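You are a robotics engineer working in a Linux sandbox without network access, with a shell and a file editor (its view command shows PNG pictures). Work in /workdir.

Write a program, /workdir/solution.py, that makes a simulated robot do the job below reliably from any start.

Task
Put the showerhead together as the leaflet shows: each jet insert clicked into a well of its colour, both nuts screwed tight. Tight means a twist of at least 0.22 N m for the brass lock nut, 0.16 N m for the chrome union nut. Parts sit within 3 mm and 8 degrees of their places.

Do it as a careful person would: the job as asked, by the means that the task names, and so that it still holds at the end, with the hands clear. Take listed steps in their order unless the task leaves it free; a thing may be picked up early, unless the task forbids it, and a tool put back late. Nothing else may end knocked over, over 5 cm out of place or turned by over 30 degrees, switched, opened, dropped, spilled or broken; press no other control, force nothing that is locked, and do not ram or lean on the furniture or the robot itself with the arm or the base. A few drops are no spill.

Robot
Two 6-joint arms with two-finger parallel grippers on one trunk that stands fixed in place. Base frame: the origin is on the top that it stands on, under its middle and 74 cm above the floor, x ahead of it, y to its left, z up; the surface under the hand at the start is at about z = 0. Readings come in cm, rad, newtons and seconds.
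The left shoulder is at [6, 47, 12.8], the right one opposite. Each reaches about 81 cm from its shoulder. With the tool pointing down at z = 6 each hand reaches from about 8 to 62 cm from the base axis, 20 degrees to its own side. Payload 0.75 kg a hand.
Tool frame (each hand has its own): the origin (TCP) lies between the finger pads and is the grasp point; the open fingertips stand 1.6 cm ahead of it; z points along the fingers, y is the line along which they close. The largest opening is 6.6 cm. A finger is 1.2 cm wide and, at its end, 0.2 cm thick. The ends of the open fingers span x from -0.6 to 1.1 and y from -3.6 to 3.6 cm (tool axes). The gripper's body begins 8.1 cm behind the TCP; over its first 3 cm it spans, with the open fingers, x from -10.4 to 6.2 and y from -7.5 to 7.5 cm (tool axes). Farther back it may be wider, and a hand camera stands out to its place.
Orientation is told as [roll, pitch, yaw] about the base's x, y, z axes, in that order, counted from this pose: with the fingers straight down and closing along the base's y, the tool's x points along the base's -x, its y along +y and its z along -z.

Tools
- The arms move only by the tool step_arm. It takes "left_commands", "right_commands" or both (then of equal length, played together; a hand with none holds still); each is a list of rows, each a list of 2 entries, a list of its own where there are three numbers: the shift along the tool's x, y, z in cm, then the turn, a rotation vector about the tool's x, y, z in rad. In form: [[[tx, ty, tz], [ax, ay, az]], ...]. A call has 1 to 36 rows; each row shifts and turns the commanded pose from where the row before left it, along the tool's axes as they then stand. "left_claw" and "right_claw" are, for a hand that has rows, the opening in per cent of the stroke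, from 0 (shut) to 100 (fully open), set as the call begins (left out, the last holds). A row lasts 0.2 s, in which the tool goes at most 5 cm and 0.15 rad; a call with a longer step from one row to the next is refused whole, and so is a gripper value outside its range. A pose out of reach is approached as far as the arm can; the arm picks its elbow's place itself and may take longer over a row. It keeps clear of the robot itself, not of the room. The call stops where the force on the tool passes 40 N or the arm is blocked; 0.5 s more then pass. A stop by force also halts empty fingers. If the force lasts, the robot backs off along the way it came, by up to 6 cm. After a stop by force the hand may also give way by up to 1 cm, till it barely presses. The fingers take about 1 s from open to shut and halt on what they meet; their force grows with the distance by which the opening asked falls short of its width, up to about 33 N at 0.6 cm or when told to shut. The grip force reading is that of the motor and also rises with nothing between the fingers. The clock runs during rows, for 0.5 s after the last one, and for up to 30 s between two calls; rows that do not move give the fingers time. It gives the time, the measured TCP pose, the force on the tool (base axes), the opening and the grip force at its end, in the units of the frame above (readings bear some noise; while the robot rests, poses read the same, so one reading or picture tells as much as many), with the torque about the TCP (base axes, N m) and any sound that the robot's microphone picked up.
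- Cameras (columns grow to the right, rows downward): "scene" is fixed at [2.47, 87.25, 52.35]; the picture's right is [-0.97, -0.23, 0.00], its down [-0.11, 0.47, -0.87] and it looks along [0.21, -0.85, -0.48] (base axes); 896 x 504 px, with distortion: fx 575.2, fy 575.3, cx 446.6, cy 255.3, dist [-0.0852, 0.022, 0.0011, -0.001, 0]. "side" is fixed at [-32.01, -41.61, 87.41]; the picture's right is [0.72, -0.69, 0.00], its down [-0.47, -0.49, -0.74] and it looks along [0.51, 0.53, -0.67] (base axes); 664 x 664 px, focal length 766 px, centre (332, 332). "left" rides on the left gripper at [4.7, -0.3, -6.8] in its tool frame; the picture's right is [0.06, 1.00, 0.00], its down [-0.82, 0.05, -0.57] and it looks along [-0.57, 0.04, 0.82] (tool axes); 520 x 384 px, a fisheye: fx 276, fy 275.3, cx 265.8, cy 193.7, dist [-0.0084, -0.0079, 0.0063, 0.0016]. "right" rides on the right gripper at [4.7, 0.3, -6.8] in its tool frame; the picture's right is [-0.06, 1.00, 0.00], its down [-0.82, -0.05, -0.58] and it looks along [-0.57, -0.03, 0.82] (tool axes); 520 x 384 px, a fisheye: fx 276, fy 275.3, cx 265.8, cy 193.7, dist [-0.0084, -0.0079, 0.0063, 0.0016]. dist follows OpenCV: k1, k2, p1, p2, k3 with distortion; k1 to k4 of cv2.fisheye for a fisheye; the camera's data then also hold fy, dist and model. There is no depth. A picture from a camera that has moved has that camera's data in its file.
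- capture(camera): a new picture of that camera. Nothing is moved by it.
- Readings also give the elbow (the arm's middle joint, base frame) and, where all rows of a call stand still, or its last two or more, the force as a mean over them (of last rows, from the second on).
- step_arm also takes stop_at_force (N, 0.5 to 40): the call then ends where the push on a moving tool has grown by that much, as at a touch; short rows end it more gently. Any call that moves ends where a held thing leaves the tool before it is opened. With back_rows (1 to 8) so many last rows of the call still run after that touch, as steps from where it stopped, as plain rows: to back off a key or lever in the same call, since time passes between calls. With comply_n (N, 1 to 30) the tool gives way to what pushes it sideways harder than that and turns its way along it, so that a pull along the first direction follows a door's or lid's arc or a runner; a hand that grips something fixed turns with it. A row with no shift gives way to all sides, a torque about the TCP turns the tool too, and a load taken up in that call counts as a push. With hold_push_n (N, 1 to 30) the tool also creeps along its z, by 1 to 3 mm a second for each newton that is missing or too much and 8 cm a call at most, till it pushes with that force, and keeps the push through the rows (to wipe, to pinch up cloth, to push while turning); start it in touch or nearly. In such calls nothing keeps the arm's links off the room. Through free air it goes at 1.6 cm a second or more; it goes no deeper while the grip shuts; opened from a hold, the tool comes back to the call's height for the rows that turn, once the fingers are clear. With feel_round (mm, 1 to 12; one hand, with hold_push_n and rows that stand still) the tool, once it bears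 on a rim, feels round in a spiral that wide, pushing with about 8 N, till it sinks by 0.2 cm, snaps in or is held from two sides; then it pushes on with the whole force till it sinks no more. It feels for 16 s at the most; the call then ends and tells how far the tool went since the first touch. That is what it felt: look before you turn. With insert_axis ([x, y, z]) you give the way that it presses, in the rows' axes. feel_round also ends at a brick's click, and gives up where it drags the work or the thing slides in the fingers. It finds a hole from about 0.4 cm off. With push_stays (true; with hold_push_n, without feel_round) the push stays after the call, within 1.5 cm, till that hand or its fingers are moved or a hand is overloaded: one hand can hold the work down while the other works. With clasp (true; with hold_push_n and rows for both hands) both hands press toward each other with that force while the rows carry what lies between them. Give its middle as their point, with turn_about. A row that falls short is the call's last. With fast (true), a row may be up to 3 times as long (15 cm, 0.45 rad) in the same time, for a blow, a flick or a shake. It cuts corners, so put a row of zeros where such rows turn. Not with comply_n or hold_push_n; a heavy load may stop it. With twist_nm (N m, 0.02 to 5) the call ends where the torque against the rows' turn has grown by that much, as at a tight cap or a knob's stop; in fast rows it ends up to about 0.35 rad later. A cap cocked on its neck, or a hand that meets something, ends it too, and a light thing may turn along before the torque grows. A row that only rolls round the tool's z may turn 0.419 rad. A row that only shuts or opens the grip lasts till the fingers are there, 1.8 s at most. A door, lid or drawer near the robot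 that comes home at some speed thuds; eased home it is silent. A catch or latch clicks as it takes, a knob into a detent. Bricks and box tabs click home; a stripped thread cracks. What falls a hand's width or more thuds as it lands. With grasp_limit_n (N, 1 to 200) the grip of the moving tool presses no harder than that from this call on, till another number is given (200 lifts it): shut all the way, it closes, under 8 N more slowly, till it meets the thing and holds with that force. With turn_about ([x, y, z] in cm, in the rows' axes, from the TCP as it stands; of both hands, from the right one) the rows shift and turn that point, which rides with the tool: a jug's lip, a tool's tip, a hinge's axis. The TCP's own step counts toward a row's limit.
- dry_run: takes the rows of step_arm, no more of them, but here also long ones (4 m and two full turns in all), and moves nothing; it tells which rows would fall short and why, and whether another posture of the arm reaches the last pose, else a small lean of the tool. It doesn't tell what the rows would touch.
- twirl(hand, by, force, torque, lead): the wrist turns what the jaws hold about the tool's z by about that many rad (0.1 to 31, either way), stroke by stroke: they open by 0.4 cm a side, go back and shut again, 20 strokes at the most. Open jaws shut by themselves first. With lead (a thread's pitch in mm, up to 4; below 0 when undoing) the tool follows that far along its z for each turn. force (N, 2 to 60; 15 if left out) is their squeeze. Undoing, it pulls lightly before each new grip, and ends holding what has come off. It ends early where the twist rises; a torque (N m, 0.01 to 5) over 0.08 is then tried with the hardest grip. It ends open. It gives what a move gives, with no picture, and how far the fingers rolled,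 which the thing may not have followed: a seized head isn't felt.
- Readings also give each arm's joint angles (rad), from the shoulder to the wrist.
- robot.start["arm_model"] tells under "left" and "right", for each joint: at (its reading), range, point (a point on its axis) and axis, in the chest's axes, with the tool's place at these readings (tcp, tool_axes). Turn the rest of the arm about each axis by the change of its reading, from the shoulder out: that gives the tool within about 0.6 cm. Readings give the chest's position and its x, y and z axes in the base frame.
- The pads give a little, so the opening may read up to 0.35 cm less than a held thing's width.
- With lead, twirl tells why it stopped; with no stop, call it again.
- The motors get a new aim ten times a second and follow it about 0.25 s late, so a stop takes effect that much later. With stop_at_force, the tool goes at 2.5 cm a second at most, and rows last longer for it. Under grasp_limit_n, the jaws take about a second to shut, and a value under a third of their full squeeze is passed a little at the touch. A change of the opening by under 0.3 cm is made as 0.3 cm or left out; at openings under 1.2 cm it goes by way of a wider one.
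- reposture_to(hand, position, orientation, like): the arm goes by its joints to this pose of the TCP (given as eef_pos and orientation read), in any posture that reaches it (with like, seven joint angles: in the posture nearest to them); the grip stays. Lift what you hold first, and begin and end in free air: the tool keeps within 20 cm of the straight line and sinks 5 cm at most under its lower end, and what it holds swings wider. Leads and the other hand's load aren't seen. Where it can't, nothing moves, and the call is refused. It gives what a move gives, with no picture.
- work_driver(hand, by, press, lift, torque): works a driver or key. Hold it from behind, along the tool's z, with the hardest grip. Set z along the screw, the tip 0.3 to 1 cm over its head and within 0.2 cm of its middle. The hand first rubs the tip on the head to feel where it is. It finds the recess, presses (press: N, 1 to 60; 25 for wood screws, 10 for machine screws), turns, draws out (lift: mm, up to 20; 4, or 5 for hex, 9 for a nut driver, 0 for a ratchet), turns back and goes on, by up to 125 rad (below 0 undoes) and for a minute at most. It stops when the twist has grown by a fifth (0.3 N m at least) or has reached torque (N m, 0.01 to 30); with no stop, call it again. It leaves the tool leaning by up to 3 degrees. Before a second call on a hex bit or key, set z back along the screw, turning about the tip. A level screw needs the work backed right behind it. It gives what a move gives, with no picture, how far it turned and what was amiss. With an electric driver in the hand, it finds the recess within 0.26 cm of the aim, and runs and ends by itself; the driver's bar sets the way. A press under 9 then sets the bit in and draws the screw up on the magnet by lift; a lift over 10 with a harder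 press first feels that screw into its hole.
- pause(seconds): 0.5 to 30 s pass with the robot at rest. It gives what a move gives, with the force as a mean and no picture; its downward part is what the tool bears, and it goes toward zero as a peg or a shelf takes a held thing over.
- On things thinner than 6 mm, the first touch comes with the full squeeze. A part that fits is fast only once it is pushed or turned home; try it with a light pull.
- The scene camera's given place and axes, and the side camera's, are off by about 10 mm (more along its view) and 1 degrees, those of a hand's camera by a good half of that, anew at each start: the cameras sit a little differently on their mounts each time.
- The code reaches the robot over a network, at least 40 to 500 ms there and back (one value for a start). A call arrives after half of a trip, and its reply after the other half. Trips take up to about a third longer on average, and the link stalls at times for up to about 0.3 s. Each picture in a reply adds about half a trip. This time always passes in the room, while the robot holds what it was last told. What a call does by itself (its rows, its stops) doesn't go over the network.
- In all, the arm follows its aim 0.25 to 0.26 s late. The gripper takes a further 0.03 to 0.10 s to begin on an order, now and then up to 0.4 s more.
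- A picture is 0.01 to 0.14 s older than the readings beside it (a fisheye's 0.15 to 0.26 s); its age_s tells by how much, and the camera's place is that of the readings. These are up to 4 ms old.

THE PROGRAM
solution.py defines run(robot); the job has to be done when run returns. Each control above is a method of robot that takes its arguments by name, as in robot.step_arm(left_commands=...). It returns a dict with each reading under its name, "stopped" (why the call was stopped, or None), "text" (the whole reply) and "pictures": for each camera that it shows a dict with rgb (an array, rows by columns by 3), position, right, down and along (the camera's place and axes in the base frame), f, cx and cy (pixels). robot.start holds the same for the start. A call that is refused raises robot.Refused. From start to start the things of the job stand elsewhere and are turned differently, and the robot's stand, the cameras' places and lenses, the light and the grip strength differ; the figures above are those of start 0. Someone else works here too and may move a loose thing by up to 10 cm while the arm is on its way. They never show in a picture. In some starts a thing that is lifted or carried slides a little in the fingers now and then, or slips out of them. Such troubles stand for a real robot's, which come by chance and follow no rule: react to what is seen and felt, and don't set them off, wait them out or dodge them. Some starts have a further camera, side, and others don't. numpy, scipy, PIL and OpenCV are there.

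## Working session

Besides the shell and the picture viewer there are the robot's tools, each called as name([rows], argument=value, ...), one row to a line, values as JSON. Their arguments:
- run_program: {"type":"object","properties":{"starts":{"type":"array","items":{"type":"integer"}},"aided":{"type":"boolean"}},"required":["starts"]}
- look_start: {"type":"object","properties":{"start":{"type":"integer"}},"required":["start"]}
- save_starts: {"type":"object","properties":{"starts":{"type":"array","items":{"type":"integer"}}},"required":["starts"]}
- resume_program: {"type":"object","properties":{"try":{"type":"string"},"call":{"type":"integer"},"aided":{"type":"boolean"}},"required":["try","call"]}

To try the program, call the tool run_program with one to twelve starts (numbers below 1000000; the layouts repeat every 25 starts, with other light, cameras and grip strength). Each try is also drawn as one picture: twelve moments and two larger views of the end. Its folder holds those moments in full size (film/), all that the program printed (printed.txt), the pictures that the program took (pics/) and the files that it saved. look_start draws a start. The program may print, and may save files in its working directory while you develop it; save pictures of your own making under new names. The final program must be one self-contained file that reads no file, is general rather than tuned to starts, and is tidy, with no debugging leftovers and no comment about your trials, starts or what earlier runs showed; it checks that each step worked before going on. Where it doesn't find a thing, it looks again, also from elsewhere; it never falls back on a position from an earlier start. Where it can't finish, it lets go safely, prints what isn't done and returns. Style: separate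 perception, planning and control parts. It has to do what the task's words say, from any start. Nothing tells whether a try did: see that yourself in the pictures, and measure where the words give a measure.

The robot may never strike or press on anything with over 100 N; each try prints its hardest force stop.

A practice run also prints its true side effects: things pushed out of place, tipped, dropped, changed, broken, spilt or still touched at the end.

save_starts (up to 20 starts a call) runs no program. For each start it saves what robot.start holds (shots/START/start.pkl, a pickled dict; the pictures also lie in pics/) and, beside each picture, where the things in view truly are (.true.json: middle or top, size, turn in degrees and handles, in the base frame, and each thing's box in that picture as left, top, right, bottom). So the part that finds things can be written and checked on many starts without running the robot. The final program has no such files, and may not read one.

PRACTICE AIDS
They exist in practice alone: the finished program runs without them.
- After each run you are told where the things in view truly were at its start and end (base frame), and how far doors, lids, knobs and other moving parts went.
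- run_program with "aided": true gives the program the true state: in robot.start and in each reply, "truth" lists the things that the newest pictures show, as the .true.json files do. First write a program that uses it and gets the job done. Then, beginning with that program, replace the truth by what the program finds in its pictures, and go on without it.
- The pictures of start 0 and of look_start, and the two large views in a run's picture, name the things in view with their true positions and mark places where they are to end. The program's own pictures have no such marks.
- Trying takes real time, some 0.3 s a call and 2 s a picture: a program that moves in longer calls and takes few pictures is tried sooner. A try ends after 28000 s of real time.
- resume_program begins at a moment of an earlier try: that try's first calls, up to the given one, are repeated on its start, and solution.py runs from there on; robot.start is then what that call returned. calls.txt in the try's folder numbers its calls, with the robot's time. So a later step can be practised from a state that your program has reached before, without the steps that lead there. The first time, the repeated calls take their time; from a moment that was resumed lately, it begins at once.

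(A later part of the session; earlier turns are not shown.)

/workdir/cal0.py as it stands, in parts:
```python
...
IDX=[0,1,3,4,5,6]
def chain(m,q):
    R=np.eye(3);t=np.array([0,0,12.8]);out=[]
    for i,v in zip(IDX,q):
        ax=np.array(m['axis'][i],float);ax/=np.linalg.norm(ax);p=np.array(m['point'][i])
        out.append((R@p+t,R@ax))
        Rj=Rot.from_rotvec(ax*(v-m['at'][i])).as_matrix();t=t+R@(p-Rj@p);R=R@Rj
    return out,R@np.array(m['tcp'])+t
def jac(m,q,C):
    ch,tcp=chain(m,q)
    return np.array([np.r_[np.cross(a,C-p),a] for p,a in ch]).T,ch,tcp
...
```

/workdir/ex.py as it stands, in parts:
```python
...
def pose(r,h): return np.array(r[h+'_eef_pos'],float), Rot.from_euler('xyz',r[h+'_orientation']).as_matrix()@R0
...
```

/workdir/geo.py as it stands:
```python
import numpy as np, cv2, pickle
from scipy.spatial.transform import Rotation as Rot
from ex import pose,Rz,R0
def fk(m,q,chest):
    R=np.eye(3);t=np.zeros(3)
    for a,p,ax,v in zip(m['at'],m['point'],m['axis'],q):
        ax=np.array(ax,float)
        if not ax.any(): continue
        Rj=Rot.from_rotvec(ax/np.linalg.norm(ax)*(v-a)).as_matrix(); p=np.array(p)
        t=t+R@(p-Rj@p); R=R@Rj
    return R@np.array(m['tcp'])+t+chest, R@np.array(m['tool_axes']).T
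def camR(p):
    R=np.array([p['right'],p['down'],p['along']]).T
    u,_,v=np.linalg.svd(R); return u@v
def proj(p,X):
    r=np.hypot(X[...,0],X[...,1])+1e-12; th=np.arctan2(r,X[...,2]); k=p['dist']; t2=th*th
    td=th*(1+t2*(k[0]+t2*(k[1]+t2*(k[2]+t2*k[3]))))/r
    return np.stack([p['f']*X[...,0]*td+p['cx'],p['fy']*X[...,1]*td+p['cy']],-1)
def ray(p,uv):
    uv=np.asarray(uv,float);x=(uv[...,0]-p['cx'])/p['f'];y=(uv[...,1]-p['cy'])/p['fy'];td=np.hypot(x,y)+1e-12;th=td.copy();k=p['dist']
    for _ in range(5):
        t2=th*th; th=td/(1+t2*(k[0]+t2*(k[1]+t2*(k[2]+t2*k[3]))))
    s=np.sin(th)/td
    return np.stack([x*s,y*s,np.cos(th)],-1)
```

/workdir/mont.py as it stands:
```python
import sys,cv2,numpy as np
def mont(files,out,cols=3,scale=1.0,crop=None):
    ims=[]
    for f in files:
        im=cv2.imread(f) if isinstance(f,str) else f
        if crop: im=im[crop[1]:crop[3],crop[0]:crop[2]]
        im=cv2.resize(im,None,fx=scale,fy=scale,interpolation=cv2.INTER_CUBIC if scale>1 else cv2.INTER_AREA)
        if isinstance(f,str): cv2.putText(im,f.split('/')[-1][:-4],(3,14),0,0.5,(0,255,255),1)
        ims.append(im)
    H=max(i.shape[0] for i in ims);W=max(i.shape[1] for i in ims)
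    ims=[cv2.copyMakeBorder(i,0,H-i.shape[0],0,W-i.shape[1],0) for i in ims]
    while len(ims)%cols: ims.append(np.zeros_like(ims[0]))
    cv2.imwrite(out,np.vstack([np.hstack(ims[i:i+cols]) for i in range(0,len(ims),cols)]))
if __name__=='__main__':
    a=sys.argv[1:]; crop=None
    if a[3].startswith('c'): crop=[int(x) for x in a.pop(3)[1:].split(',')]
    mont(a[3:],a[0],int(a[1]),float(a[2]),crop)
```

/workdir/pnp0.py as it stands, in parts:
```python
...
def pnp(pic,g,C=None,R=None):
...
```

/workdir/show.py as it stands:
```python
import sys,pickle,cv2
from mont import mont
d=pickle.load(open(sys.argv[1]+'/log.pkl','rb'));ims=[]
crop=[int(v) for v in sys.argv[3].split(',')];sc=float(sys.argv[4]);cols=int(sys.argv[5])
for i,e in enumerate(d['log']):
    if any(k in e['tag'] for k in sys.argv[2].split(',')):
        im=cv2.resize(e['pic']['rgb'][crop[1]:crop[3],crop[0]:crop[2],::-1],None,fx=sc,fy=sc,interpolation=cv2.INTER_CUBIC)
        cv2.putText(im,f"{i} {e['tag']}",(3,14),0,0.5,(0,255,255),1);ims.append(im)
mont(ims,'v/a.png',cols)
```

View /workdir/v/a.png

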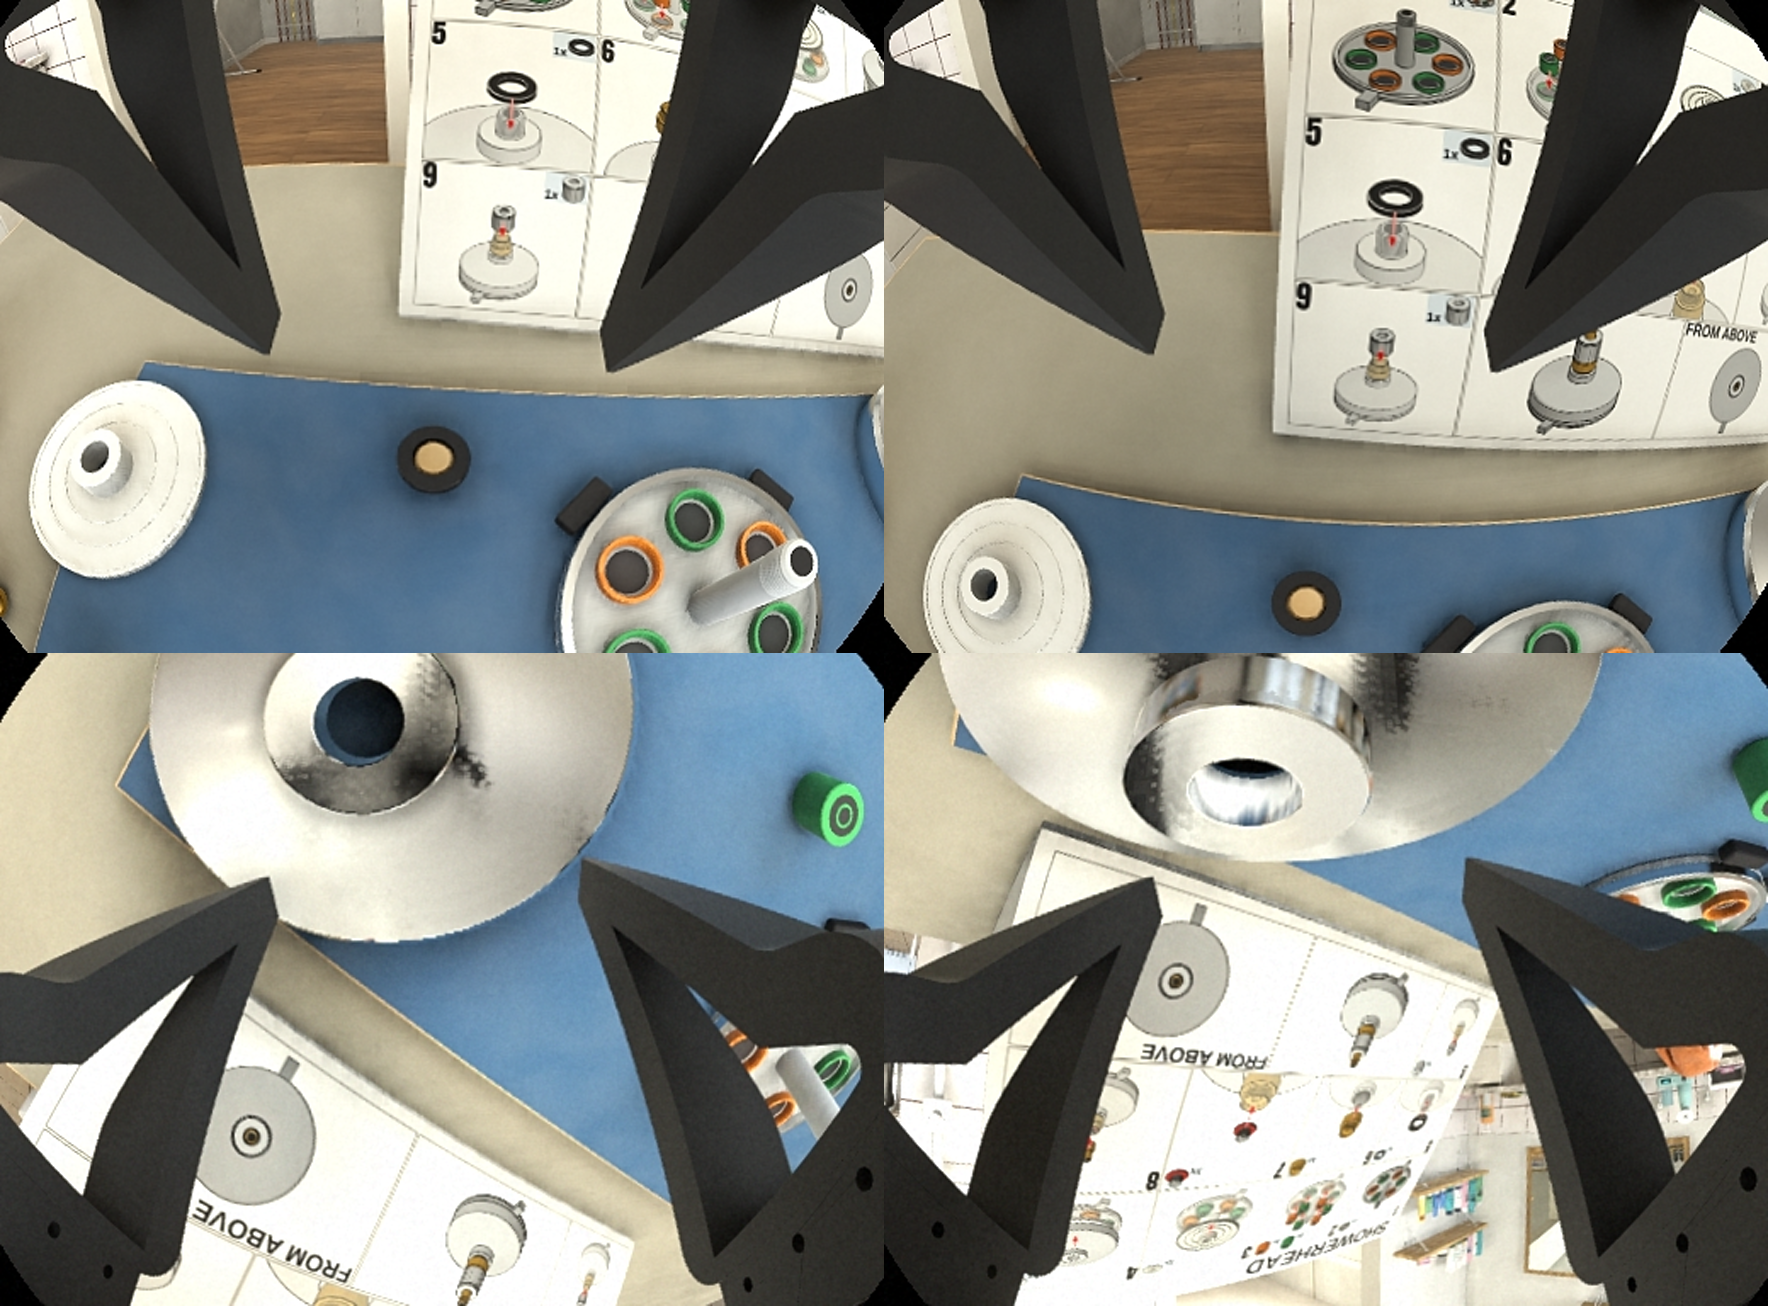

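```bash
cd /workdir
python3 - <<'EOF'
import json,cv2,numpy as np,collections
S=collections.defaultdict(list)
for i in range(25):
  for c in('left','right'):
    im=cv2.imread(f'shots/{i}/pics/000_{c}.png');hsv=cv2.cvtColor(im.astype(np.float32)/255,cv2.COLOR_BGR2HSV)
    H,Sa,V=hsv[...,0],hsv[...,1],hsv[...,2]
    m=(H>190)&(H<240)&(Sa>0.3)
    if m.sum()>2000: S['blue'].append(np.median(hsv[m],0))
    for t in json.load(open(f'shots/{i}/pics/000_{c}.true.json'))['things']:
        b=t.get('box')
        if not b or b[1]<2 or b[0]<2 or b[2]>517 or b[3]>150: continue
        p=hsv[b[1]:b[3],b[0]:b[2]].reshape(-1,3);n=t['name']
        h=(p[:,0]+60)%360-60
        k={'green jet insert':(h>80)&(h<180)&(p[:,1]>.3),'orange jet insert':(h<60)&(p[:,1]>.45),'red strainer':(h<20)&(p[:,1]>.4),'brass lock nut':(h<90)&(p[:,1]>.45),'brass swivel':(h<90)&(p[:,1]>.45),'orange t-shirt':(h<60)&(p[:,1]>.45)}.get(n)
        if k is not None and k.sum()>10: S[n].append([np.median(h[k]),*np.median(p[k,1:],0)])
    if c=='right' and abs(json.load(open(f'shots/{i}/pics/000_right.json'))['position'][1]+47)<2:
        p=hsv[30:120,230:400].reshape(-1,3);S['table'].append([np.median((p[:,0]+60)%360-60),*np.median(p[:,1:],0)])
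    S['finger'].append(np.median(hsv[300:330,100:125].reshape(-1,3),0))
np.set_printoptions(precision=2,suppress=True)
for k,v in S.items():
    v=np.array(v);print(k,len(v),'H',np.percentile(v[:,0],[0,20,50,80,100]),'S',np.percentile(v[:,1],[0,50,100]),'V',np.percentile(v[:,2],[0,50,100]))
from geo import *
for h in('left','right'):
    A=[]
    for i in range(25):
        d=pickle.load(open(f'shots/{i}/start.pkl','rb'));p,R=pose(d,h);pc=d['pictures'][h]
        A.append(np.r_[R.T@(pc['position']-p),np.degrees(Rot.from_matrix(R.T@camR(pc)).as_rotvec())])
    np.set_printoptions(precision=3);print(h,np.mean(A,0),np.std(A,0))
EOF
```

```text
blue 49 H [205.   209.32 211.07 212.62 214.43] S [0.33 0.42 0.49] V [0.38 0.55 0.66]
finger 50 H [ 15.    29.57  36.   180.   270.  ] S [0.02 0.1  0.33] V [0.07 0.16 0.55]
table 19 H [29.39 37.52 39.31 44.23 46.36] S [0.1  0.19 0.32] V [0.55 0.69 0.84]
brass swivel 10 H [33.33 34.87 36.43 37.73 41.38] S [0.57 0.62 0.76] V [0.27 0.51 0.59]
green jet insert 27 H [127.18 133.99 137.14 139.91 146.51] S [0.43 0.47 0.53] V [0.3  0.46 0.64]
brass lock nut 12 H [34.   34.84 36.69 39.09 39.84] S [0.69 0.73 0.79] V [0.32 0.51 0.75]
orange jet insert 14 H [24.41 26.5  27.59 28.08 29.52] S [0.59 0.65 0.73] V [0.54 0.67 0.85]
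red strainer 10 H [-5.19  1.34  1.93  3.88  4.52] S [0.5  0.62 0.65] V [0.45 0.62 0.65]
left [  4.721  -0.284  -6.837 -28.073 -26.43   83.625] [0.097 0.066 0.042 0.068 0.058 0.066]
right [  4.71    0.276  -6.809 -26.864 -28.521  90.204] [0.034 0.034 0.026 0.065 0.055 0.066]
```

```bash
cd /workdir; cat > cal1.py <<'EOF'
exec(open('cal0.py').read().split('import os')[0])
M=np.eye(4);M[:3,3]=[4.7,-.28,-6.82];M[:3,:3]=Rot.from_rotvec([-28.073,-26.43,83.625],degrees=True).as_matrix()
def T4(p,R): T=np.eye(4);T[:3,:3]=R;T[:3,3]=p;return T
def log6(A,B): return np.r_[A[:3,3]-B[:3,3],Rot.from_matrix(A[:3,:3]@B[:3,:3].T).as_rotvec()]
def FK(m,q):
    p,R=fk(m,np.insert(q,2,0),np.array([0,0,12.8]));u,_,v=np.linalg.svd(R);return T4(p,u@v)
def IK(m,T,q):
    for _ in range(4):
        A=FK(m,q);q=q+np.linalg.solve(jac(m,q,A[:3,3])[0],log6(T,A))
    return q
for s in ('005_start13','005_start4','005_start7','007_start1','007_start13'):
    d=pickle.load(open(f'runs/{s}/log.pkl','rb'));m=d['start']['arm_model']['left']
    V=[(e,T4(*pnp(e['pic'],G)[:2])) for e in d['log'][1:] if e['h']=='left' and e['tag'] in('','cal')]
    for src in('cam','eef','joints'):
        Q=[];TA=[]
        for e,T in V:
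            q=np.array(e['r']['left_joint angles'])[IDX]
            if src!='joints': q=IK(m,T4(e['pic']['position'],camR(e['pic']))@np.linalg.inv(M) if src=='cam' else T4(*pose(e['r'],'left')),q)
            ch,tcp=chain(m,q);pts=[(ch[1][0]+ch[2][0])/2,(ch[2][0]+ch[4][0])/2,(ch[4][0]+tcp)/2];ms=[0.8,0.7,0.8]
            TA.append(np.array([sum(mm*np.cross(pp-p,[0,0,-0.098])@a for k,(pp,mm) in enumerate(zip(pts,ms)) if j<=[1,3,5][k]) for j,(p,a) in enumerate(ch)]));Q.append(q)
        def res(x):
            Mo=T4(x[6:9]*.5,Rot.from_rotvec(x[9:12]*.01).as_matrix())
            return np.r_[np.concatenate([log6(FK(m,q+x[:6]*.04+ta*np.array([0,x[12],x[13],0,x[14],0])*.005)@M@Mo,T)/([.03]*3+[.0015]*3) for q,ta,(e,T) in zip(Q,TA,V)]),x]
        x=least_squares(res,np.zeros(15)).x;r=res(x)[:-15].reshape(-1,6)
        print(s,src,r[:,:3].std(0)*.3,np.degrees(r[:,3:].std(0)*.0015),np.degrees(x[:6]*.04),x[6:9]*.5,np.degrees(x[9:12]*.01),x[12:]*5)
EOF
python3 cal1.py
```

```text
005_start13 cam [0.17 0.23 0.13] [0.02 0.04 0.02] [ 0.45 -0.33  0.64 -0.79 -0.42  0.81] [0.22 0.09 0.15] [-0.34 -0.02 -0.1 ] [ 0.33 -1.74  1.27]
005_start13 eef [0.17 0.23 0.17] [0.05 0.04 0.05] [ 0.37 -0.06 -0.38 -0.88 -0.41  0.79] [0.21 0.11 0.1 ] [-0.37 -0.03 -0.11] [ 0.05  2.57 -0.27]
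005_start13 joints [0.24 0.24 0.21] [0.05 0.04 0.06] [ 0.38 -0.17 -0.43 -0.91 -0.45  0.79] [0.21 0.11 0.1 ] [-0.33 -0.03 -0.11] [ 0.34  2.92 -0.09]
005_start4 cam [0.66 0.4  0.27] [0.15 0.15 0.06] [-1.73  0.22  0.24  3.13  1.57 -0.05] [-0.03 -0.13 -0.59] [-0.44 -0.23 -0.15] [-0.32 -2.01 -5.67]
005_start4 eef [0.61 0.34 0.21] [0.13 0.15 0.06] [-1.6   0.26 -0.45  3.17  1.53  0.06] [-0.04 -0.13 -0.61] [-0.46 -0.24 -0.17] [-0.36  1.5  -8.62]
005_start4 joints [0.63 0.37 0.28] [0.13 0.14 0.06] [-1.59  0.12 -0.53  3.17  1.52  0.06] [-0.04 -0.13 -0.6 ] [-0.45 -0.23 -0.16] [-0.03  1.96 -7.26]
005_start7 cam [0.5  0.54 0.21] [0.06 0.07 0.08] [-1.33 -1.37  2.05  3.69 -0.4   1.14] [ 0.   -0.21 -0.71] [-0.05  0.1  -0.02] [ 1.25 -6.5   4.38]
005_start7 eef [0.39 0.46 0.2 ] [0.04 0.07 0.06] [-1.3  -1.03  1.44  3.73 -0.32  1.19] [ 0.   -0.18 -0.77] [-0.07  0.07 -0.04] [ 0.9  -4.56  2.76]
005_start7 joints [0.41 0.42 0.36] [0.05 0.07 0.07] [-1.31 -1.    1.16  3.72 -0.35  1.21] [ 0.   -0.19 -0.76] [-0.02  0.09 -0.03] [ 0.77 -3.07  2.53]
007_start1 cam [0.18 0.23 0.17] [0.07 0.06 0.04] [-0.9   0.29 -0.7   1.71  0.85 -0.46] [ 0.13 -0.9   0.42] [-0.11  0.24  0.19] [-0.33  1.63 -0.49]
007_start1 eef [0.13 0.27 0.15] [0.09 0.06 0.04] [-0.87 -0.06 -0.91  1.67  0.86 -0.46] [ 0.14 -0.88  0.41] [-0.08  0.22  0.17] [ 0.23  3.95 -1.32]
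007_start1 joints [0.11 0.25 0.29] [0.09 0.06 0.05] [-0.87 -0.2  -0.97  1.67  0.82 -0.46] [ 0.14 -0.87  0.39] [-0.11  0.24  0.19] [ 0.72  4.28 -4.1 ]
007_start13 cam [0.09 0.26 0.1 ] [0.03 0.04 0.03] [ 0.44 -0.41  0.52 -0.79 -0.41  0.8 ] [0.21 0.09 0.16] [-0.34 -0.02 -0.1 ] [ 0.48 -0.95  1.45]
007_start13 eef [0.19 0.3  0.12] [0.04 0.03 0.06] [ 0.37 -0.13  0.03 -0.9  -0.44  0.83] [0.2  0.11 0.14] [-0.32 -0.01 -0.1 ] [0.06 0.72 0.84]
007_start13 joints [0.28 0.42 0.26] [0.05 0.03 0.09] [ 0.36 -0.09  0.26 -0.88 -0.45  0.79] [0.19 0.11 0.11] [-0.31  0.02 -0.07] [ 0.01 -0.65  3.02]
```

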